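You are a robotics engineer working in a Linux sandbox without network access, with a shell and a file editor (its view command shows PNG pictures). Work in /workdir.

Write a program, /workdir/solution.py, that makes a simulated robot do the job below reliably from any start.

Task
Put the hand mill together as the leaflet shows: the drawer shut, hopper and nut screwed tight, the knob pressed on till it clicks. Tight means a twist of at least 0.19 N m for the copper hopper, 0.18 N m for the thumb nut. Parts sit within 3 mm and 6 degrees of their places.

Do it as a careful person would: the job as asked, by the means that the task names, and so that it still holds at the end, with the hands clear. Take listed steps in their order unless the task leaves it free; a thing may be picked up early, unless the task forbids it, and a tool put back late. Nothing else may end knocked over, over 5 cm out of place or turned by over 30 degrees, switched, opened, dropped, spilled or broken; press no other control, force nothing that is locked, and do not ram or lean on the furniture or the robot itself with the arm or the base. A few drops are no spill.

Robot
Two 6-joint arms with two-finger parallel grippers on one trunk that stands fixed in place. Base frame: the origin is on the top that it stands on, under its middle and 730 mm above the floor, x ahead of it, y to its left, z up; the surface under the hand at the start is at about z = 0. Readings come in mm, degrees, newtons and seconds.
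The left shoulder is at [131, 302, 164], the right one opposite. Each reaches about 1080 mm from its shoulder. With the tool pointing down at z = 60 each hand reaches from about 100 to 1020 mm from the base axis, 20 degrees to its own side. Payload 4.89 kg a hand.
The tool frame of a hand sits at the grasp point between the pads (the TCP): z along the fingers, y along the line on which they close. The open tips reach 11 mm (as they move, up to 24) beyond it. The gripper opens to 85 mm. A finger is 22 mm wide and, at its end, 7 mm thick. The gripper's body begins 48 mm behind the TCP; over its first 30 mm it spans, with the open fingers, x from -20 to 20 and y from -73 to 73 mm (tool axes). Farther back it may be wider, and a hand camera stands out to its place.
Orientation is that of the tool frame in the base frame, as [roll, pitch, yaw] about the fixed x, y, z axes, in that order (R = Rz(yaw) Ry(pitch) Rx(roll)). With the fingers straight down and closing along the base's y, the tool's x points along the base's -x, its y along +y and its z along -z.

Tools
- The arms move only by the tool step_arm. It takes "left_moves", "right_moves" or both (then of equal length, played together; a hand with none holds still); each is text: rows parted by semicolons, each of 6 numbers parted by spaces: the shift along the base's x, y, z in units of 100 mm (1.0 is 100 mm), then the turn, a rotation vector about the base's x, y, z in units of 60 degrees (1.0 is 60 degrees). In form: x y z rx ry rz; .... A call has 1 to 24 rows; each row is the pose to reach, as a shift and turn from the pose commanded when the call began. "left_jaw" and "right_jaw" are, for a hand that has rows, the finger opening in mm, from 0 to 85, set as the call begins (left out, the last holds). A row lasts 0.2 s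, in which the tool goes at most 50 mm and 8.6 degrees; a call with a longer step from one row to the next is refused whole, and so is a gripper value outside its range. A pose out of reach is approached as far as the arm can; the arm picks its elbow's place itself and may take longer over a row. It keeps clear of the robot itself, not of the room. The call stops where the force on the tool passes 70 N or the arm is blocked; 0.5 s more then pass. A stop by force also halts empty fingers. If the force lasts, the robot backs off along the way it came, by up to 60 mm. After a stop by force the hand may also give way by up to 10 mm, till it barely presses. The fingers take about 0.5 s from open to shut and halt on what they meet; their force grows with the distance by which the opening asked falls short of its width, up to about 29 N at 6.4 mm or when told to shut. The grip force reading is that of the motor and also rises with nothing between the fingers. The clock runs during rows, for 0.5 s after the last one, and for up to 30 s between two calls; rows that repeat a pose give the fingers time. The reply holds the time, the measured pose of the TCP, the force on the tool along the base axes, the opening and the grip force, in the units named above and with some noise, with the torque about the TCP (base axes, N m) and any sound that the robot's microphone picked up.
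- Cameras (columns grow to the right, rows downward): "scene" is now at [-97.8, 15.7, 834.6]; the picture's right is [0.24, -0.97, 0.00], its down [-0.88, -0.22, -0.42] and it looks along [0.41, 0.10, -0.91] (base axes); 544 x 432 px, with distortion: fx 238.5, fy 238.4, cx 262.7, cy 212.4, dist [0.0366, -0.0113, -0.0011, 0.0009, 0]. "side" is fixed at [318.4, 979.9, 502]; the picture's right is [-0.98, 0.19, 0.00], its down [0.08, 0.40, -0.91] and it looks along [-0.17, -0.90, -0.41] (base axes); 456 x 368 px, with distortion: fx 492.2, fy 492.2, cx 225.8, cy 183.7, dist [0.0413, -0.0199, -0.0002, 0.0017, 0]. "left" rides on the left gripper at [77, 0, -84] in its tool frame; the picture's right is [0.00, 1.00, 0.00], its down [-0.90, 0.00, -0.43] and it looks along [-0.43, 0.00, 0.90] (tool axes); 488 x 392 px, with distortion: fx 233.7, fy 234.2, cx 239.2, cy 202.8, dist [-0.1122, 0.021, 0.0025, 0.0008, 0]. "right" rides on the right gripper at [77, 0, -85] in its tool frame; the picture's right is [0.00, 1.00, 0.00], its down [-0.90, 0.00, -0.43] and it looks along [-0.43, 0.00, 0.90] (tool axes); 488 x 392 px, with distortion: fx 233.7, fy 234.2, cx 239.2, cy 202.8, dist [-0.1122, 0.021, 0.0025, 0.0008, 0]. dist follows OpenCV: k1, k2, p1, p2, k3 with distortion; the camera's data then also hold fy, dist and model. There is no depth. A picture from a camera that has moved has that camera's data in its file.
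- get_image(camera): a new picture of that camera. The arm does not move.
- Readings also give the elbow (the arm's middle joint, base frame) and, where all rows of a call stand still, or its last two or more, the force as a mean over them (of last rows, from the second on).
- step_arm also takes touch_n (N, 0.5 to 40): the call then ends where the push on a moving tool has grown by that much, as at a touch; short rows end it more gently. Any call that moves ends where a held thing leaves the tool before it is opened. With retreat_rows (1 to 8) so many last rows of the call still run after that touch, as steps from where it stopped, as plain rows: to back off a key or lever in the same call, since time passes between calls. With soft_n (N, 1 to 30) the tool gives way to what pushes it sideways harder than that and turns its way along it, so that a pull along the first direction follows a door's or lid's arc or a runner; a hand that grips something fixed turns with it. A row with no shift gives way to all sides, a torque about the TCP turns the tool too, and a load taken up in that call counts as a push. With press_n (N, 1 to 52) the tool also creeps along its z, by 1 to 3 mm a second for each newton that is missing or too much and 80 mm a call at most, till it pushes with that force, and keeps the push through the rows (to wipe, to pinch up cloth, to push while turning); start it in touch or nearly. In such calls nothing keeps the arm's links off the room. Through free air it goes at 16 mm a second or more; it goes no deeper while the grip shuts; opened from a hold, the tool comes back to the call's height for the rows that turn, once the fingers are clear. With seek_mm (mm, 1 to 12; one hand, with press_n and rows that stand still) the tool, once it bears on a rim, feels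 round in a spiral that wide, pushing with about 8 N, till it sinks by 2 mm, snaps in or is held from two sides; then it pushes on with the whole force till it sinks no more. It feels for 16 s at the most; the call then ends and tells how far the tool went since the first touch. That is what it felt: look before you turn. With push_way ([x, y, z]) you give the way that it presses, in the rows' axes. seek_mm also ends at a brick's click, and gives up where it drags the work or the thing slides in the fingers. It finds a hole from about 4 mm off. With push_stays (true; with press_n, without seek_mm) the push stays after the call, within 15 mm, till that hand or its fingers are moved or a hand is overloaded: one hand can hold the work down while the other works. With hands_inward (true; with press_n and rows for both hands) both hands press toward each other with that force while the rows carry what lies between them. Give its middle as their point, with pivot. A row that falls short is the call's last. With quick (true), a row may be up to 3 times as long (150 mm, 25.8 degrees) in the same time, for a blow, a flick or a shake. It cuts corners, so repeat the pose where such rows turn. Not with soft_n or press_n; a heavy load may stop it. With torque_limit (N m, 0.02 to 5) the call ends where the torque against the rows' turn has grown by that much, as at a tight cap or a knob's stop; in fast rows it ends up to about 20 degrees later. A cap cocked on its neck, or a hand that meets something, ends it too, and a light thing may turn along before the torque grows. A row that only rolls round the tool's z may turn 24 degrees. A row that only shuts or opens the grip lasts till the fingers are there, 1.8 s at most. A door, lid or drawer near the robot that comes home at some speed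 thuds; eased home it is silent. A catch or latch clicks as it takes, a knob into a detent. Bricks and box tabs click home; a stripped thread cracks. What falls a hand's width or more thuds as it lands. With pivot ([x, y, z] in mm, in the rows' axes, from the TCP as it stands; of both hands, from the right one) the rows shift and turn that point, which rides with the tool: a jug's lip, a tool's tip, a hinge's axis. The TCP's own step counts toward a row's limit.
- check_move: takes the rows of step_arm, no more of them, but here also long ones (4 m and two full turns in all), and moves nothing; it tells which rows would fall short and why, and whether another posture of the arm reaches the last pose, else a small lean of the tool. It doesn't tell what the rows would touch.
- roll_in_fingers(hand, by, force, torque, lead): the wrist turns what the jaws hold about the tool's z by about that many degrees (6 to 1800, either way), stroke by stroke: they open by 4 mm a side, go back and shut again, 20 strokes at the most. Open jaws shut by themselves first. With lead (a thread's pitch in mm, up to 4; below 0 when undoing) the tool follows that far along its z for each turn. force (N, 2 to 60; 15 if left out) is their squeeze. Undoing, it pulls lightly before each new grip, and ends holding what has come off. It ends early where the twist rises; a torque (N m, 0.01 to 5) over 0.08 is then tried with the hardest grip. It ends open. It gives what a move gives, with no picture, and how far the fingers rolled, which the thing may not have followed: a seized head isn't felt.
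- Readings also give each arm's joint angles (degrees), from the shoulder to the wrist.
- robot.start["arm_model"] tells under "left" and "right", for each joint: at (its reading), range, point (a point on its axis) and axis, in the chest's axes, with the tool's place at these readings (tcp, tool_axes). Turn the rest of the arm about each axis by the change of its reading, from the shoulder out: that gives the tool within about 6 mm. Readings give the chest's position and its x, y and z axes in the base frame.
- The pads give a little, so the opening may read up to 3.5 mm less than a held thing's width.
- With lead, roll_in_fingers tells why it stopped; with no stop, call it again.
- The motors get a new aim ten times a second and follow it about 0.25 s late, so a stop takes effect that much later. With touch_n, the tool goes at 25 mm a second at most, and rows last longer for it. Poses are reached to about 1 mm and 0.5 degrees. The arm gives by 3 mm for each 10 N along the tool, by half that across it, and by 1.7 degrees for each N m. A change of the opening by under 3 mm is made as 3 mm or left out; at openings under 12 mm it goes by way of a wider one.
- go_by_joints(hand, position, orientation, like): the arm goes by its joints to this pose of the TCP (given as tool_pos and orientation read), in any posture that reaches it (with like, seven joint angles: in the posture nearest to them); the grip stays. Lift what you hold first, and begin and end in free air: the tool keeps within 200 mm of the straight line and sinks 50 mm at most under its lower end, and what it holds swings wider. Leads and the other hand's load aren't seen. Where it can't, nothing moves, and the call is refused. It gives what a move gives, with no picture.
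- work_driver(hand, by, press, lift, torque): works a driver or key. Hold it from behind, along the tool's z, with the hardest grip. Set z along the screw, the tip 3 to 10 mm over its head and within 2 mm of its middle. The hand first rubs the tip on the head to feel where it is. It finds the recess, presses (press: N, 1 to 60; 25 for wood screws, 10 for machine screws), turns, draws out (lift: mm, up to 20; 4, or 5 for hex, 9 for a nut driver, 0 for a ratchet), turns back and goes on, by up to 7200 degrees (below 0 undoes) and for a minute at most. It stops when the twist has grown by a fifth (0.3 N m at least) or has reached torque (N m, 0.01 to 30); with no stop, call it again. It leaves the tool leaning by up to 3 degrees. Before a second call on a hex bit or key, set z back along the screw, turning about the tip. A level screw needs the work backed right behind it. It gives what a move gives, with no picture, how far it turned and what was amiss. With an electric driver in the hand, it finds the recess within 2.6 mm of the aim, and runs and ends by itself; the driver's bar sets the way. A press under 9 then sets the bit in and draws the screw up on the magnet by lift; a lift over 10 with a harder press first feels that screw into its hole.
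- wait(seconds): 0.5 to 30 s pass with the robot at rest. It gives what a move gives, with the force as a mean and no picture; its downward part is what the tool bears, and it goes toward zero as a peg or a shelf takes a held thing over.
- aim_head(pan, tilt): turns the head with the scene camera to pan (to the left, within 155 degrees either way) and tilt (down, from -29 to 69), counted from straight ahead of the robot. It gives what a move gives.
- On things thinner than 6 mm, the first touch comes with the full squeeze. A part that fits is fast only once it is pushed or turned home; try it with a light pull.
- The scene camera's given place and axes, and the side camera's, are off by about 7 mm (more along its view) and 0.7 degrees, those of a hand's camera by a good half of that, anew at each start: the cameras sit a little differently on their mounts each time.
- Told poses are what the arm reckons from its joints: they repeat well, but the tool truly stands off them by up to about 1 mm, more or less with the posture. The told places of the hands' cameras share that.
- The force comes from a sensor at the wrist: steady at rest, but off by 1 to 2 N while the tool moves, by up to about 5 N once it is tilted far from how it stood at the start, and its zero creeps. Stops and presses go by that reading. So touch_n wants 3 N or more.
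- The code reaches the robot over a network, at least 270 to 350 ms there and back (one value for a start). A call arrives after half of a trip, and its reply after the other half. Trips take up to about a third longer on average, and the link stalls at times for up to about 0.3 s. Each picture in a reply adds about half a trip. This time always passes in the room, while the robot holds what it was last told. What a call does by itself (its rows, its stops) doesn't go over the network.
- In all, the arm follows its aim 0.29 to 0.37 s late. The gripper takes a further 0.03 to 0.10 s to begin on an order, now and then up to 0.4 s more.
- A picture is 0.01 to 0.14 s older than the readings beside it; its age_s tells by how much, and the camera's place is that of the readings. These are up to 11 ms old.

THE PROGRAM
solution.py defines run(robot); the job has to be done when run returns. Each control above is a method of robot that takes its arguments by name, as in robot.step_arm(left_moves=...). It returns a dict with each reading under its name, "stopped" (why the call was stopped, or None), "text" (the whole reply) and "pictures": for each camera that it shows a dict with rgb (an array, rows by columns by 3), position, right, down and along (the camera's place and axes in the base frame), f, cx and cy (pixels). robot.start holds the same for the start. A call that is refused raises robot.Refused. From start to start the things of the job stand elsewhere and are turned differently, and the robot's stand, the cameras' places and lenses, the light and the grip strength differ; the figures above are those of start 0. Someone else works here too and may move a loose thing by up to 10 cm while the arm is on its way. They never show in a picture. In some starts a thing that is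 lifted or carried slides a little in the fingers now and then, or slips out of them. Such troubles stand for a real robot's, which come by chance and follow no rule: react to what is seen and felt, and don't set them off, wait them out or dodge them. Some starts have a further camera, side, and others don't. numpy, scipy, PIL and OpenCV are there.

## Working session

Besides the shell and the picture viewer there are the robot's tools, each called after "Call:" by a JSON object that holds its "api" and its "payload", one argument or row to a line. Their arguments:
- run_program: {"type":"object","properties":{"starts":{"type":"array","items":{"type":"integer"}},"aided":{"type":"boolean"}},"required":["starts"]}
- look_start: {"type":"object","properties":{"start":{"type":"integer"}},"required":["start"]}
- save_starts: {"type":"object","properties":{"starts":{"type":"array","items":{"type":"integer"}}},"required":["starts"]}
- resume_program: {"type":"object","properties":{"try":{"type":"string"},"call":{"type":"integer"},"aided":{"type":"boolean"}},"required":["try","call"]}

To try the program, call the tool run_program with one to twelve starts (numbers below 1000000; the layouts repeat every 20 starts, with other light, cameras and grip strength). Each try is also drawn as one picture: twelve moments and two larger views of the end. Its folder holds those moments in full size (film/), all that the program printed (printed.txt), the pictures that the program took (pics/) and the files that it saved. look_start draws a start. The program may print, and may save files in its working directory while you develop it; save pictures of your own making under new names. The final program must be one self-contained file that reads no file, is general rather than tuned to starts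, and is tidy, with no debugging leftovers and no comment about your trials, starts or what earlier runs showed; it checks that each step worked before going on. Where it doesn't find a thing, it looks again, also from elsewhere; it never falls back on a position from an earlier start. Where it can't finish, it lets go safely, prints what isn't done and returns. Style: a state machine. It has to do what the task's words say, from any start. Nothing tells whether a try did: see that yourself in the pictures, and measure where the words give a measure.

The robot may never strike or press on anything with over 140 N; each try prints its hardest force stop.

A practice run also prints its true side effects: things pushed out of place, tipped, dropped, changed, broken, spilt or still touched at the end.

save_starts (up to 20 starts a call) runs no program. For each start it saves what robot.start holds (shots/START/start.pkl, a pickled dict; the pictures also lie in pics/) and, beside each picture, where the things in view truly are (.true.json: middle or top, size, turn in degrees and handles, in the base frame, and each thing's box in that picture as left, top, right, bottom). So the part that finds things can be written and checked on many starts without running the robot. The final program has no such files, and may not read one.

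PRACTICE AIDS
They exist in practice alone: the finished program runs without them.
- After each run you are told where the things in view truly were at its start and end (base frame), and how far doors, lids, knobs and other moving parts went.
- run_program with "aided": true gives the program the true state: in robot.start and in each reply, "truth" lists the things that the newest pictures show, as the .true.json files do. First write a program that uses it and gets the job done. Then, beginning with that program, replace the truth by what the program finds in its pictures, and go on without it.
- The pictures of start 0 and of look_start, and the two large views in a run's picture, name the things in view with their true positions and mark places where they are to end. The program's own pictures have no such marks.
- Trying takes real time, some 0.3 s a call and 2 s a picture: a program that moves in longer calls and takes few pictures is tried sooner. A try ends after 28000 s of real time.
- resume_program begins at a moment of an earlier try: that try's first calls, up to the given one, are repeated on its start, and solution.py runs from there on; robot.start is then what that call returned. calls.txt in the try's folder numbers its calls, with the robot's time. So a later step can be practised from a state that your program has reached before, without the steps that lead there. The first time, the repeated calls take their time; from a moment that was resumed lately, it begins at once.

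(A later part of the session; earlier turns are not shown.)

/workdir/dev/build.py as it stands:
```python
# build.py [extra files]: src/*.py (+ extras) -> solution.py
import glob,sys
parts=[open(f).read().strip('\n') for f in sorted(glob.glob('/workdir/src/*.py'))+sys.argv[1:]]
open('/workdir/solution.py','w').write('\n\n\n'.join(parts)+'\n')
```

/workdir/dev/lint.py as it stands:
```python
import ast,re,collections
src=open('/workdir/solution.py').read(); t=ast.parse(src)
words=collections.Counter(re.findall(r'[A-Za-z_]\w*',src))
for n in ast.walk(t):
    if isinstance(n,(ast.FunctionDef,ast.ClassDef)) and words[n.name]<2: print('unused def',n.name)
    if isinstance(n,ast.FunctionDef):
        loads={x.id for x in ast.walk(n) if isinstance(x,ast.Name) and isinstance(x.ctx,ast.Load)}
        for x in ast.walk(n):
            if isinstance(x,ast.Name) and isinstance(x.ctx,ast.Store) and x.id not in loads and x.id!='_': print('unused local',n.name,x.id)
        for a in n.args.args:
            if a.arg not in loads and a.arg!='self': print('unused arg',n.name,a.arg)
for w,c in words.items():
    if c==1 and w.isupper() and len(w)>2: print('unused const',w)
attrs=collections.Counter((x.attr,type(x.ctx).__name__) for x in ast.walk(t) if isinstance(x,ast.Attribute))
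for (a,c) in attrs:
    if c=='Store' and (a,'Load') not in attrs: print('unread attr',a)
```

```bash
cd /workdir; sed -n 55,125p runs/059_start134/calls.txt | cut -c1-200; ls runs/060_start134 | head -30; cat dev/spy.py
```

```text
55 161.8 s get_image
56 166.7 s step_arm
57 167.1 s get_image
58 171.8 s step_arm
59 172.1 s get_image
60 179.1 s step_arm
61 179.4 s get_image
62 185.0 s step_arm
63 190.0 s step_arm
64 191.3 s step_arm
65 191.7 s get_image
66 197.0 s step_arm
67 198.5 s step_arm
68 198.8 s get_image
69 207.8 s step_arm
70 211.6 s step_arm
71 211.9 s get_image
72 212.6 s check_move
73 215.2 s step_arm
74 217.2 s step_arm
75 222.4 s step_arm
76 224.7 s step_arm
77 225.1 s get_image
78 228.5 s step_arm
79 228.9 s get_image
80 234.2 s step_arm
81 236.0 s step_arm
82 236.4 s get_image
83 243.8 s step_arm
84 247.4 s step_arm
85 247.8 s get_image
86 252.7 s step_arm
87 253.0 s get_image
88 257.9 s step_arm
89 258.2 s get_image
90 271.6 s step_arm
91 272.0 s get_image
92 272.7 s check_move
93 275.2 s step_arm
94 280.4 s step_arm
95 282.5 s step_arm
96 282.9 s get_image
97 288.4 s step_arm
98 290.4 s step_arm
99 290.8 s get_image
100 294.3 s step_arm
101 294.6 s get_image
102 302.1 s step_arm
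103 305.9 s step_arm
104 306.3 s get_image
105 311.2 s step_arm
106 311.6 s get_image
107 316.4 s step_arm
108 316.8 s get_image
109 330.5 s step_arm
110 330.9 s get_image
111 331.6 s check_move
112 334.3 s step_arm
113 339.4 s step_arm
114 340.9 s step_arm
115 341.2 s get_image
116 346.5 s step_arm
117 347.8 s step_arm
118 348.2 s get_image
119 352.3 s step_arm
120 352.7 s get_image
121 360.1 s step_arm
122 364.8 s step_arm
123 365.2 s get_image
124 370.1 s step_arm
125 370.4 s get_image
calls.txt
film
film.png
load_84.pkl
log.txt
pics
printed.txt
solution.py
state_0.pkl
state_119.pkl
state_67.pkl
state_99.pkl
view_103.pkl
view_11.pkl
view_113.pkl
view_115.pkl
view_117.pkl
view_119.pkl
view_13.pkl
view_15.pkl
view_17.pkl
view_19.pkl
view_21.pkl
view_24.pkl
view_27.pkl
view_29.pkl
view_3.pkl
view_32.pkl
view_34.pkl
view_36.pkl
# ---- development wrapper (not part of the final program) ----
import pickle as _pk, time as _tm, traceback as _tb, os as _os
NAMES={'drawer':'spice drawer','spindle':'cone spindle','ring':'grinding ring','hopper':'copper hopper','lid':'hopper lid','collar':'setting collar','crank':'mill crank','nut':'thumb nut','knob':'crank knob','brush':'mill brush','stand':'hand mill stand'}
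_G=globals()
_print=print
def print(*a):
    if str(a[0]).startswith('Hitch in the'):
        with open('log.txt','a') as f: _print(_tb.format_exc(),file=f)
    with open('log.txt','a') as f: _print(*a,file=f)
    if str(a[0]).startswith(('Hitch','Not done','Traceback','END','The ')): _print(str(a[0])[:130])
class Spy:
    def __init__(s,robot):
        s.robot,s.Refused,s.start=robot,robot.Refused,robot.start; s.n=0; s.t=0; s.truth={}; s.views=0; s.saved=set(); s.take(robot.start); s.dir=_os.getcwd()
    def take(s,o):
        s.t=o.get('time_s',s.t)
        for t in o.get('truth') or []: s.truth[t['name']]=dict(t,n=s.n)
    def __getattr__(s,name):
        f=getattr(s.robot,name)
        def g(**k):
            s.n+=1; o=f(**k); s.take(o)
            if name=='check_move':
                if 'short' in o['text']: print(f"      #{s.n} check_move {o['text'][:200]}")
                return o
            extra=[l for l in o['text'].splitlines() if l.startswith('heard') or 'left the tool' in l or 'reach' in l]
            if name=='roll_in_fingers' or 'seek_mm' in k: extra=[l for l in o['text'].splitlines() if not l.startswith(('left_','right_','time','chest','head'))]
            for h in ('left','right'):
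                if k.get(h+'_jaw')==0: extra.append('gap %s grip %s'%(o[h+'_finger_gap'],o[h+'_grip_force']))
            if o['stopped'] or extra:
                h=k.get('hand') or ('left' if 'left_moves' in k else 'right')
                print(f"      #{s.n} {name} {h} {({a:b for a,b in k.items() if 'moves' not in a and a!='hand'})} at {o[h+'_tool_pos']} F {o[h+'_force']}: {str(o['stopped'])[:70]} | {' / '.join(extra)[:300]}")
            return o
        return g
SPY=None
def _r(v,d=1): return np.round(np.array(v,float),d).tolist()
def terr(name,T,model=None):
    t=SPY and SPY.truth.get(NAMES.get(name))
    if not t: return ''
    model=model or (STAND if name=='stand' else PARTS[name].model)
    s=f" err {_r(carry(T,model.middle)-t['centre'])} tilt {angle_between(T[:3,2],Z):.0f}/{t.get('tilt',0)}"
    if name in('stand','drawer','crank'): s+=f" yaw {wrapped(bearing(T[:3,0])-t['yaw']):.1f}"
    return s+(f" (old {SPY.n-t['n']})" if SPY.n!=t['n'] else '')
class _P(_pk.Pickler):
    def persistent_id(s,o):
        if o is SPY: return ('r',)
        if isinstance(o,Part): return ('p',o.name)
        if isinstance(o,State): return ('s',o.name)
        if isinstance(o,View):
            if o.key not in SPY.saved and o.key[0]==SPY.dir:
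                SPY.saved.add(o.key); _P(open(f'view_{o.key[1]}.pkl','wb')).dump((o.picture,o.arm,o.screens))
            return ('v',o.key)
        if isinstance(o,Model) and hasattr(o,'gapw'): return ('h',o.gapw)
        if isinstance(o,(type,Model)):
            for k,v in _G.items():
                if v is o: return ('g',k)
class _U(_pk.Unpickler):
    def persistent_load(s,p):
        if p[0]=='r': return SPY
        if p[0]=='p': return PARTS[p[1]]
        if p[0]=='s': return State[p[1]]
        if p[0]=='h': return gripper(p[1])
        if p[0]=='g': return _G[p[1]]
        if p[1] not in _VIEWS:
            picture,arm,screens=_U(open(f'{p[1][0]}/view_{p[1][1]}.pkl','rb')).load()
            v=_VIEWS[p[1]]=View(picture,screens[0 if arm=='left' else 2][1],None,screens); v.key,v.arm,v.picture=p[1],arm,picture
        return _VIEWS[p[1]]
_VIEWS={}
def load_state(path):
    job=_U(open(path,'rb')).load()
    for a,f in zip(job.rig.arms,Rig(SPY).arms): a.linkage=f.linkage
    job.rig.things.update({k:v for k,v in Rig(SPY).things.items() if 'foot' in k})
    [a.__dict__.setdefault('cast',0) for a in job.rig.arms]; job.rig.__dict__.setdefault('leeway',0); job.rig.__dict__.setdefault('last_seen',{}); job.__dict__.setdefault('hitches',0)
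    for v in _VIEWS.values(): v.mount=job.rig.arms[v.arm=='right'].mount
    return job
def load_view(job,folder,n):
    v=_U(open('/dev/null','rb')).persistent_load(('v',(folder,n))); v.mount=job.rig.arms[v.arm=='right'].mount; return v
_gripper=gripper
def gripper(gap):
    m=_gripper(gap); m.gapw=gap; return m
def wrap(cls,name,after=None,before=None):
    f=getattr(cls,name)
    def g(s,*a,**k):
        if before: before(s,*a,**k)
        r=f(s,*a,**k)
        if after: after(r,s,*a,**k)
        return r
    setattr(cls,name,g)
def _looked(v,arm):
    p=arm.rig.reply['pictures'][arm.name]; v.picture={k:p[k] for k in p}; v.picture['rgb']=v.raw; v.arm=arm.name; v.key=(SPY.dir,SPY.n); _P(open('/dev/null','wb')).dump(v)
_judged=judged; LAST=[]
def judged(model,T,views,*a,**k):
    r=_judged(model,T,views,*a,**k); LAST.append(r.score); return r
def sc():
    s=' sc '+' '.join('%.2f'%v for v in LAST[-3:]); LAST.clear(); return s
def _lean(T): return round(angle_between(T[:3,2],-Z)*(1 if T[2,0]>0 else -1))
def install():
    wrap(Arm,'look',_looked)
    wrap(Bench,'note',lambda r,s,part,T,views=(),seated=False: print(f"    #{SPY.n} note {part.name} {_r(carry(T,part.model.middle))}{' seated off %.1f'%s.off_seat(part)[0] if seated else ''}{terr(part.name,T) if views else ''}{sc() if views else ''}"))
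    wrap(Bench,'refit',lambda r,s,part,v: print(f"    #{SPY.n} refit {part.name} {r}{terr(part.name,s.pose(part.name)) if r else ''}{sc()}"))
    wrap(Bench,'refit_load',lambda r,s,arm,v: print(f"    #{SPY.n} load {arm.load.part.name} moved {_r(apart(arm.load.hold,s._h,arm.load.part.model.middle))}{terr(arm.load.part.name,arm.pose@arm.load.hold)}{sc()}"),lambda s,arm,v: setattr(s,'_h',arm.load.hold))
    wrap(Bench,'refit_load',None,lambda s,arm,v: _P(open(f'load_{SPY.n}.pkl','wb')).dump((arm.load,arm.pose,arm.gap,SPY.truth.get(NAMES[arm.load.part.name]))))
    wrap(Bench,'refit_mill',lambda r,s,arm,v: print(f"    #{SPY.n} mill {arm.name} {r} {_r(place_of(s.pose('stand'))[:2])} {bearing(s.pose('stand')[:3,0]):.1f}{terr('stand',s.pose('stand'))}{sc()}"))
    wrap(Bench,'calibrate',lambda r,s,arm,v: print(f"    #{SPY.n} calib {arm.name} {_r(place_of(arm.mount))} {_r(turn_vector(arm.mount))}{terr('stand',s.pose('stand'))}{sc()}"))
    wrap(Bench,'find_board_and_stand',lambda r,s: print(f"    #{SPY.n} board {_r(place_of(s.pose('board')))}{terr('stand',s.pose('stand'))}",_r(LAST,2),'cast',_r([a.cast for a in s.rig.arms],3)))
    wrap(Bench,'find_leaflets',lambda r,s,v: print(f"    leaflets",[k for k in s.rig.things if 'leaf' in k],_r(LAST[-6:],2)))
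    wrap(Bench,'sight_in_mill',lambda r,s,part,v: r or print(f"    #{SPY.n} NOT in mill {part.name}{sc()}"))
    wrap(Search,'find',lambda r,s,parts: print('    search',{p.name:round(float(x.score),2) for p,x in r.items()}))
    wrap(Planner,'next_move',lambda r,s,*a: print('    plan',r and (r.load.part.name,r.arm.name,'lean',_lean(r.pose),'open',r.opening,'aside' if r.aside else '')))
    wrap(Hands,'bring',lambda r,s,arm,g: print('    bring spin',r.spin,'lean',_lean(arm.pose),'gap',arm.gap))
    wrap(Hands,'feel',lambda r,s,*a,**k: print(f'    #{SPY.n} feel short {r:.1f}'))
    wrap(Hands,'take',lambda r,s,t: print(f'    #{SPY.n} take {r} gap {t.arm.gap}'))
    for st in State:
        if st not in (State.END,):
            def before(s,st=st):
                if st is State.CHOOSE: _P(open(f'state_{SPY.n}.pkl','wb')).dump(s)
                else: print(f"[{st.name} {s.steps[0][1] if s.steps else ''}] #{SPY.n} t {SPY.t:.0f} cpu {_tm.process_time():.0f}")
                if STOP(s): raise SystemExit
            wrap(Job,st.name.lower(),None,before)
RESUME=None
STOP=lambda job: False
def run(robot):
    global SPY
    SPY=Spy(robot); install()
    if RESUME:
        job=load_state(RESUME); job.rig.readings.update(robot.start); SPY.n=int(RESUME.split('_')[-1][:-4]); job.tries=0
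    else: job=Job(SPY)
    try: job.run()
    except SystemExit: pass
    except Exception: print(_tb.format_exc()); _P(open(f'state_crash.pkl','wb')).dump(job)
    print(f'END #{SPY.n} t {SPY.t:.0f} cpu {_tm.process_time():.0f}')
```

```bash
cd /workdir; cat src/80_job.py; cat runs/059_start134/printed.txt
```

```text
# ======================================================================================
# The job, as a state machine. Each state does one step, checks it and names the next state.
# ======================================================================================

class State(enum.Enum):
    SURVEY = 'find everything'
    CHOOSE = 'choose the next step'
    FIND = 'find the {}'
    TAKE = 'take the {}'
    NUDGE = 'nudge the {} into reach'
    SET = 'set the {} down'
    CHECK = 'put the {} in'
    SHUT = 'shut the {}'
    SCREW = 'screw the {} tight'
    TIGHTEN = 'screw the {} tight on the held crank'
    AIM = 'turn the {} to its place'
    PRESS = 'press the {} on till it clicks'
    INSPECT = 'look the mill over'
    RECOVER = 'get clear after a hitch'
    LEAVE = 'take the hands away'
    END = 'end'


class Job:
    TORQUES = {'hopper': 0.26, 'nut': 0.25}   # N m, well over what counts as tight
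    AFTER = {'drawer': [(State.SHUT, 'drawer')], 'hopper': [(State.SCREW, 'hopper')],
             'nut': [(State.TIGHTEN, 'nut'), (State.AIM, 'crank')], 'knob': [(State.PRESS, 'knob')]}
    SLACK = {'drawer': 12, 'crank': 6.5}      # how far from where it was let go a part may be seen, if not 3 mm
    HOME = 2.2                                # how far from its seat a part may be seen when it is home
    PATIENCE = 24                             # tries for one step

    def __init__(self, robot):
        self.rig = Rig(robot)
        self.bench = Bench(self.rig)
        self.planner = Planner(self.bench)
        self.hands = Hands(self.bench, self.planner)
        self.steps = [(State.SURVEY, None)] + [step for name in PARTS for step in self.steps_of(name)]
        self.steps.append((State.INSPECT, None))
        self.tries = self.hitches = 0   # in the present step
        self.taking = None
        self.sounds = 0   # how many sounds had been heard when the present part was set down

    def steps_of(self, name):
        return [(State.CHECK, name)] + self.AFTER.get(name, [])

    @property
    def part(self):
        return PARTS.get(self.steps[0][1])

    def run(self, state=State.CHOOSE):
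        while state is not State.END:
            try:
                state = getattr(self, state.name.lower())()
            except (Hitch, LookupError, ValueError, cv2.error) as hitch:
                print(f'Hitch: {hitch}' if isinstance(hitch, Hitch) else f'Hitch in the reckoning: {hitch!r}')
                self.hitches += 1
                self.planner.vary()
                state = {State.RECOVER: State.CHOOSE, State.LEAVE: State.END}.get(state, State.RECOVER)
        for state, name in self.steps:
            print('Not done: ' + state.value.format(name))

    def done(self):
        state, name = self.steps.pop(0)
        print('Done: ' + state.value.format(name))
        if name in Bench.FIRM and self.steps[0][1] != name:   # what comes on top is planned on the seat itself
            self.bench.note(PARTS[name], self.bench.seat(PARTS[name]), seated=True)
        self.tries = self.hitches = self.planner.whim = self.rig.leeway = 0
        return State.CHOOSE

    # ---- States ----

    def choose(self):
        self.tries += 1
        if not self.steps or self.tries > self.PATIENCE:
            return State.LEAVE
        if any(arm.load for arm in self.rig.arms):
            return State.RECOVER
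        if self.part is None or self.part.name in self.bench.seated:
            return self.steps[0][0]
        return State.TAKE if all(name in self.rig.things for name in PARTS) else State.FIND

    def survey(self):
        self.bench.survey()
        return self.done()

    def find(self):
        """Parts that were last near the mill are looked for in it first."""
        bench, lost = self.bench, [part for part in PARTS.values() if part.name not in self.rig.things]
        for part in lost:
            due = part is self.part or (State.CHECK, part.name) not in self.steps
            if due and norm(self.rig.last_seen[part] - place_of(bench.seat(part))) < 130 and self.see_in_mill(part):
                return State.CHOOSE
        bench.find(lost)
        return State.CHOOSE

    def take(self):
        bench = self.bench
        self.taking = self.planner.next_move(self.part, self.favourite_spin())
        if self.taking is None:
            self.rig.leeway = min(self.rig.leeway + 4, 16)
            if self.part.name not in bench.seated and bench.study(self.part) and self.rig.leeway > 4:
                return State.NUDGE
            raise Hitch(f'no hand can take the {self.part.name}')
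        arm, part = self.taking.arm, self.taking.load.part
        T = bench.pose(part.name)
        plain = T[2, 2] > 0.99 and not part.blind and bench.ground.bears_flat(part, T)
        if not plain and part.name not in bench.seated and (part, arm) not in bench.studied:
            bench.study(part, arm)
            return State.CHOOSE
        if self.hands.take(self.taking):
            return State.SET
        self.planner.vary()
        return State.CHOOSE

    def nudge(self):
        self.hands.nudge(self.part)
        return State.FIND

    def set(self):
        self.sounds = len(self.rig.heard)
        if self.taking.aside:
            self.hands.set_aside(self.taking.arm, self.taking.aside)
            self.rig.leeway = 0
            return State.CHOOSE
        self.hands.set_in(self.taking.arm, self.favourite_spin())
        return State.CHECK

    def check(self):
        part = self.part
        if self.sits_within(part, norm(part.entry[0]) + self.SLACK.get(part.name, 3)):
            return self.done() if self.steps[0][0] is State.CHECK else State.CHOOSE
        if part.name not in self.bench.seated:
            raise Hitch(f'the {part.name} is not in the mill')
        print(f'The {part.name} sits {self.bench.off_seat(part)[0]:.0f} mm off its seat and is set in anew.')
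        self.tries += 1
        return State.TAKE if self.tries < self.PATIENCE else State.LEAVE

    def shut(self):
        self.hands.push_drawer(force=min(4 + 4 * self.tries, 30))
        return self.done() if self.sits_home(self.part) else State.CHOOSE

    def screw(self):
        """A hopper that lies on its seat and yet spins freely is upside down, and has to come out again."""
        part = self.part
        off, tilt = self.bench.off_seat(part)
        if tilt > 90:
            return State.TAKE
        tight = self.hands.screw(part, 16, 2, self.TORQUES['hopper'])
        if not tight and off < self.HOME:
            print('The hopper is upside down and is turned over.')
            self.bench.note(part, part.flipped(self.bench.seat(part)), seated=True)
            return State.TAKE
        return self.after_screwing(tight)

    def tighten(self):
        if not self.planner.holding(self.bench.crank_turn()):
            direction = self.planner.direction_to_hold()
            if direction is None:
                raise Hitch('no hand can hold the crank')
            self.hands.turn_crank(direction)
            return State.CHOOSE
        return self.after_screwing(self.hands.tighten_nut(self.TORQUES['nut']))

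    def aim(self):
        """The knob magnifies any turn of the crank, so it is aimed finely, and less so with each try."""
        if not self.see_in_mill(self.part):
            raise Hitch('the crank is not in the mill')
        if abs(self.bench.crank_turn()) < 0.6 + 0.15 * self.tries:
            return self.done()
        self.hands.turn_crank(0)
        return State.CHOOSE

    def press(self):
        clicked = self.hands.clicked(self.sounds) or self.hands.press_knob()
        return self.done() if self.sits_home(self.part) and clicked else State.CHOOSE

    def inspect(self):
        """Look at the mill from all sides; steps whose result has not held are done again."""
        bench, again = self.bench, []
        arm = self.rig.nearer_first(bench.middle('stand'))[0]
        front = bearing(bench.pose('stand')[:3, 1])
        sides = [(front + yaw, -25) for yaw in (0, 90, 200)]
        views = bench.look_around(bench.middle('stand') + 50 * Z, 260, sides=sides)
        bench.refit_mill(arm, views)
        for name in ('drawer', 'hopper', 'lid', 'crank', 'nut', 'knob', 'brush'):
            if not bench.sight_in_mill(PARTS[name], views) or bench.off_seat(PARTS[name])[0] > 3:
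                print(f'The {name} does not sit as it should.')
                again += self.steps_of(name) if name in ('drawer', 'knob', 'brush') else []
        if abs(bench.crank_turn()) > 3.5:
            again.append((State.AIM, 'crank'))
        self.steps[1:1] = again
        return self.done()

    def recover(self):
        """Put down what is held, bring both hands into free air, and doubt where the things at hand are."""
        bench, taking, self.taking = self.bench, self.taking, None
        for arm in self.rig.arms:
            self.hands.withdraw(arm)
            if arm.load:
                self.hands.set_aside(arm, self.planner.any_goals(arm))
        for part in PARTS.values():
            if part.name not in bench.seated and (self.hitches % 4 == 0 or taking and part is taking.load.part):
                bench.doubt(part)
        for part in [PARTS['crank']] * (self.part is PARTS['knob']) + [self.part]:
            if part and part.name in bench.seated:
                self.see_in_mill(part)
        return State.CHOOSE

    def leave(self):
        for arm in self.rig.arms:
            if arm.load:
                self.hands.feel(arm, shift(0, 0, -arm.pose[2, 3]) @ arm.pose, -Z)
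                self.hands.let_go(arm)
            self.hands.withdraw(arm)
        for arm in self.rig.arms:
            self.rig.travel(arm, arm.home)
        return State.END

    # ---- Helpers ----

    def after_screwing(self, tight):
        """A part whose thread has not caught is set on anew."""
        part = self.part
        if self.sits_home(part) and tight:
            return self.done()
        loose = part.name in self.bench.seated and self.bench.off_seat(part)[0] > norm(part.entry[0]) - 1.5
        return State.TAKE if loose else State.CHOOSE

    def favourite_spin(self):
        """The crank is set on such that it can be held while the nut is screwed."""
        return self.planner.direction_to_hold() if self.part.name == 'crank' else None

    def see_in_mill(self, part, as_expected=lambda: True):
        """Note how a part sits in the mill, or forget it if it is not there; returns whether it is.

        A look from where the hand is will do if it shows what is expected; else there are looks from round about.
        """
        bench = self.bench
        place = carry(bench.pose(part.name) if part.name in bench.seated else bench.seat(part), part.model.middle)
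        arm = min(self.rig.arms, key=lambda arm: norm(place_of(arm.pose) - place))
        if norm(place_of(arm.pose) - place) < 220:
            views = [arm.look()]
            if bench.refit_mill(arm, views) and bench.sight_in_mill(part, views) and as_expected():
                return True
        for sides in (bench.STEEP_SIDES, bench.SIDES):
            views = bench.look_around(place, 210, [arm, self.rig.other(arm)], sides)
            if views and bench.refit_mill(arm, views) and bench.sight_in_mill(part, views):
                return True
        bench.forget(part)
        return False

    def sits_within(self, part, limit):
        """Whether a part is seen to sit straight in the mill, at most this far from its seat."""
        def sits():
            off, tilt = self.bench.off_seat(part)
            return off < limit and tilt < (12 if part.name in ('crank', 'knob') else 6)

        return self.see_in_mill(part, sits) and sits()

    def sits_home(self, part):
        return self.sits_within(part, self.HOME)


def run(robot):
    Job(robot).run()
Done: find everything
Hitch: the left hand met something: stopped in row 7 (left hand): the force on the tool changed by as much as was asked; the commanded pose now lies on the row's line, as far along as the tool got
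Hitch: the left hand met something: stopped in row 7 (left hand): the force on the tool changed by as much as was asked; the commanded pose now lies on the row's line, as far along as the tool got
Hitch: the left hand met something: stopped in row 7 (left hand): the force on the tool changed by as much as was asked; the commanded pose now lies on the row's line, as far along as the tool got
Hitch: the left hand met something: stopped in row 7 (left hand): the force on the tool changed by as much as was asked; the commanded pose now lies on the row's line, as far along as the tool got
Done: put the drawer in
Done: shut the drawer
Done: put the spindle in
Done: put the ring in
Done: put the hopper in
Done: screw the hopper tight
Done: put the lid in
The collar sits 4 mm off its seat and is set in anew.
Done: put the collar in
Done: put the crank in
Done: put the nut in
Done: screw the nut tight on the held crank
Done: turn the crank to its place
Done: put the knob in
Done: press the knob on till it clicks
Done: put the brush in
Done: look the mill over
```

```bash
cd /workdir; ./go 60/134 67 "job.steps and job.steps[0][1]=='spindle'"; grep -n "^\[" runs/060_start134/log.txt | head -20
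```

```text
RESUME='/workdir/runs/060_start134/state_67.pkl'
1:[SURVEY None] #0 t 0 cpu 0
21:[TAKE drawer] #67 t 197 cpu 50
26:[SET drawer] #77 t 223 cpu 51
32:[CHECK drawer] #98 t 267 cpu 52
36:[SHUT drawer] #99 t 267 cpu 52
```

Call:
{"api": "resume_program", "payload": {
  "try": "059_start134",
  "call": 74,
  "aided": true
}}

```text
start 134: the program ran to its end; ended at 519 s after 127 calls; force stops 0; side effects: none; picture: runs/061_start134/film.png
truly, at the start (base frame, mm): hand mill stand middle [250.0, -50.0, 50.0], turned -90.0 degrees; spice drawer middle [200.0, 123.0, 30.0], turned 126.0 degrees; cone spindle middle [44.0, -67.0, 10.0], turned 88.0 degrees; grinding ring middle [326.0, 186.0, 24.0], turned -45.0 degrees; hopper lid middle [262.0, -264.0, 21.0], turned -4.0 degrees; setting collar middle [268.0, -365.0, 14.0], turned -167.0 degrees; mill crank middle [397.0, -197.0, 11.0], turned -88.0 degrees; mill brush middle [190.0, -318.0, 51.0], turned -90.0 degrees; copper hopper middle [316.0, 103.0, 42.0], turned -180.0 degrees; thumb nut middle [111.0, -180.0, 15.0], turned 29.0 degrees; crank knob middle [379.0, -310.0, 28.0], turned 37.0 degrees; lunch jar leaflet middle [527.0, 170.0, 133.0], turned -90.0 degrees; hand mill leaflet middle [522.0, -296.0, 133.0], turned -92.0 degrees; blue board middle [250.0, -50.0, 6.0], turned -90.0 degrees
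truly, at the end (base frame, mm): hand mill stand middle [250.0, -50.0, 50.0], turned -90.0 degrees; spice drawer middle [247.0, -49.0, 42.0], turned -90.0 degrees; cone spindle middle [44.0, -67.0, 10.0], turned 88.0 degrees; grinding ring middle [326.0, 186.0, 24.0], turned -45.0 degrees; hopper lid middle [262.0, -264.0, 21.0], turned -4.0 degrees; setting collar middle [268.0, -365.0, 14.0], turned -167.0 degrees; mill crank middle [397.0, -197.0, 11.0], turned -88.0 degrees; mill brush middle [190.0, -318.0, 51.0], turned -90.0 degrees; copper hopper middle [264.0, 74.0, 42.0], turned 173.0 degrees; thumb nut middle [110.0, -180.0, 15.0], turned 29.0 degrees; crank knob middle [379.0, -310.0, 28.0], turned 37.0 degrees; blue board middle [250.0, -50.0, 6.0], turned -90.0 degrees; lunch jar leaflet middle [527.0, 170.0, 133.0], turned -90.0 degrees; hand mill leaflet middle [522.0, -296.0, 133.0], turned -92.0 degrees
Hitch: the left hand met something: stopped in row 7 (left hand): the force on the tool changed by as much as was asked; the comma
END #194 t 519 cpu 38
```

```bash
cd /workdir; cat runs/061_start134/log.txt | cut -c1-220
```

```text
[TAKE drawer] #67 t 217 cpu 0
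    plan ('drawer', 'left', 'lean', 0, 'open', 78, '')
    #69 refit drawer True err [0.0, -0.1, -0.6] tilt 0/0 yaw 0.1 sc 0.74
      #71 step_arm left {'touch_n': 6} at [214.1, 131.9, 79.6] F [-2.3, 2.2, 5.5]: stopped in row 7 (left hand): the force on the tool changed by as much | 
Hitch: the left hand met something: stopped in row 7 (left hand): the force on the tool changed by as much as was asked; the commanded pose now lies on the row's line, as far along as the tool got
[RECOVER drawer] #71 t 223 cpu 2
[FIND drawer] #72 t 225 cpu 2
    search {'drawer': 0.67, 'hopper': 0.63, 'ring': 0.67}
    #86 note drawer [200.4, 123.1, 29.4] err [0.4, 0.1, -0.6] tilt 0/0 yaw 0.1 sc 0.63 0.69 0.67
    #93 note drawer [200.4, 122.6, 29.4] err [0.4, -0.4, -0.6] tilt 0/0 yaw 0.2 sc 0.56 0.73 0.73
    #93 note hopper [263.7, 73.3, 41.7] err [-0.3, -0.7, -0.3] tilt 0/0 sc 
    #100 note hopper [264.1, 73.9, 41.7] err [0.1, -0.1, -0.3] tilt 0/0 sc 0.19 0.78 0.77
    #100 note ring [326.1, 186.1, 23.7] err [0.1, 0.1, -0.3] tilt 0/0 sc 
    #107 note ring [326.0, 186.2, 23.7] err [-0.0, 0.2, -0.3] tilt 0/0 sc 0.40 0.85 0.81
[TAKE drawer] #107 t 334 cpu 23
    plan ('drawer', 'left', 'lean', 20, 'open', 78, 'aside')
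    #111 refit drawer True err [0.4, -0.4, -0.6] tilt 0/0 yaw 0.2 sc 0.72
      #117 step_arm left {'left_jaw': 0.0} at [190.6, 115.2, 44.2] F [0.2, 0.1, 0.3]: None | gap 56.1 grip 43.0
    #118 take True gap 56.1
[SET drawer] #118 t 372 cpu 33
    #124 load drawer moved [0.0, 0.6] err [0.3, -0.1, 0.1] tilt 1/0 yaw -0.4 sc 0.55 0.55 0.55
    bring spin None lean 20 gap 56.1
      #126 step_arm left {'touch_n': 4} at [179.5, 204.3, 44.5] F [-0.8, 0.3, 0.6]: stopped in row 6 (left hand): the force on the tool changed by as much | 
    #126 feel short 0.3
    #126 note drawer [168.6, 210.5, 29.7]
[TAKE drawer] #128 t 392 cpu 33
    plan ('drawer', 'left', 'lean', 10, 'open', 78, 'aside')
    #130 refit drawer True err [0.8, -0.6, -0.3] tilt 0/0 yaw 0.0 sc 0.74
      #136 step_arm left {'left_jaw': 0.0} at [159.3, 215.4, 41.3] F [-0.2, 0.3, 0.1]: None | gap 56.1 grip 43.8
    #137 take True gap 56.1
[SET drawer] #137 t 407 cpu 35
    #143 load drawer moved [0.2, 0.2] err [0.2, 0.9, -0.6] tilt 0/0 yaw 0.1 sc 0.70 0.37 0.70
    bring spin None lean 10 gap 56.1
      #145 step_arm left {'touch_n': 4} at [158.3, 209.8, 41.8] F [-0.1, -0.1, 0.6]: stopped in row 7 (left hand): the force on the tool changed by as much | 
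    #145 feel short 0.3
    #145 note drawer [169.1, 209.8, 29.7]
[TAKE drawer] #147 t 424 cpu 35
    plan ('drawer', 'left', 'lean', 10, 'open', 78, '')
    #149 refit drawer True err [0.6, -0.2, -0.3] tilt 0/0 yaw -0.3 sc 0.77
      #155 step_arm left {'left_jaw': 0.0} at [156.1, 210.3, 51.8] F [-0.1, -0.2, -0.5]: None | gap 56.1 grip 43.9
    #156 take True gap 56.1
[SET drawer] #156 t 440 cpu 36
    #162 load drawer moved [0.3, 0.1] err [0.5, 0.3, -0.1] tilt 0/0 yaw -0.0 sc 0.18 0.52 0.53
    #162 mill left True [265.4, -50.6] -90.6 err [0.4, -0.5, -0.2] tilt 0/0 yaw -0.6 sc 0.57
    bring spin 0.0 lean 10 gap 56.1
    #174 feel short -0.3
    #174 note drawer [207.5, -49.0, 42.2] seated off 40.7
[CHECK drawer] #176 t 478 cpu 36
    #177 mill left True [265.0, -50.2] -90.0 err [-0.0, -0.2, -0.2] tilt 0/0 yaw -0.0 sc 0.67
    #177 note drawer [207.1, -49.4, 41.7] seated off 40.6 err [0.1, -0.4, -0.3] tilt 0/0 yaw 0.5 sc 0.54 0.54 0.54
Done: put the drawer in
[SHUT drawer] #177 t 478 cpu 37
    #180 mill right True [266.6, -49.5] -89.9 err [1.6, 0.5, -0.2] tilt 0/0 yaw 0.1 sc 0.67
    #180 note drawer [207.2, -49.0, 41.7] seated off 42.1 err [0.2, -0.0, -0.3] tilt 0/0 yaw 0.7 sc 0.40 0.28 0.39
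      #181 step_arm right {'right_jaw': 0.0} at [129.0, -50.6, 133.0] F [-0.2, 0.3, 0.3]: None | gap 0.0 grip 31.4
      #185 step_arm right {'touch_n': 8} at [177.5, -49.3, 62.5] F [-2.2, 0.6, 0.1]: stopped in row 6 (right hand): the force on the tool changed by as muc | 
    #185 feel short 1.6
    #186 note drawer [249.4, -49.6, 41.4] seated off 0.0
    #188 mill right True [265.4, -50.0] -90.1 err [0.4, 0.0, -0.2] tilt 0/0 yaw -0.1 sc 0.80
    #188 NOT in mill drawer sc 0.24 0.18 0.21
    #194 mill right True [264.6, -49.8] -89.9 err [-0.4, 0.2, -0.2] tilt 0/0 yaw 0.1 sc 0.71
    #194 note drawer [247.1, -49.5, 41.4] seated off 0.4 err [0.1, -0.5, -0.6] tilt 0/0 yaw -0.3 sc 0.53 0.53 0.53
Done: shut the drawer
END #194 t 519 cpu 38
```

```bash
cd /workdir; python3 dev/build.py; python3 dev/lint.py; awk 'length>120' solution.py | wc -l; grep -n -i "truth\|pickle\|open(\|debug\|start [0-9]\|trial" solution.py | head; python3 -c "import ast;ast.parse(open('solution.py').read())"; cp solution.py dev/sol_v3.py.txt; md5sum solution.py; head -40 solution.py
```

```text
unused arg limbs eye
unused arg limbs spacing
unused def check
unused def tighten
unused def inspect
unused def recover
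unused arg plan earlier
unused const TCP
unused const LUT
unused const INTER_LINEAR
unused const BORDER_REPLICATE
0
fd8cce60d97c1b117d9c987fc40d1a17  solution.py
"""Puts the hand mill together as its leaflet shows.

The hands' cameras find the stand and the parts by laying models of them over the pictures. A planner
picks for each part a hand and a grip that serve both where it lies and at its seat; if there is none,
the part, or what is in its way, is first set down elsewhere. Fits are felt, and each step is checked
by sight, twist or sound. The state machine that leads through the job is at the end of the file.
"""

import contextlib
import copy
import enum
import functools
import itertools
from dataclasses import dataclass, field

import cv2
import numpy as np
from scipy import ndimage
from scipy.spatial.transform import Rotation

# ======================================================================================
# Geometry. Lengths are in mm, angles in degrees, poses are 4 x 4 matrices.
# ======================================================================================

X, Y, Z = np.eye(3)


def unit(v):
    v = np.asarray(v, float)
    return v / np.maximum(np.linalg.norm(v, axis=-1, keepdims=True), 1e-12)


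def norm(v):
    return float(np.linalg.norm(v))


def shift(x, y=None, z=None):
    """A pure translation, from a vector or from three numbers."""
    T = np.eye(4)
    T[:3, 3] = x if y is None else (x, y, z)
```

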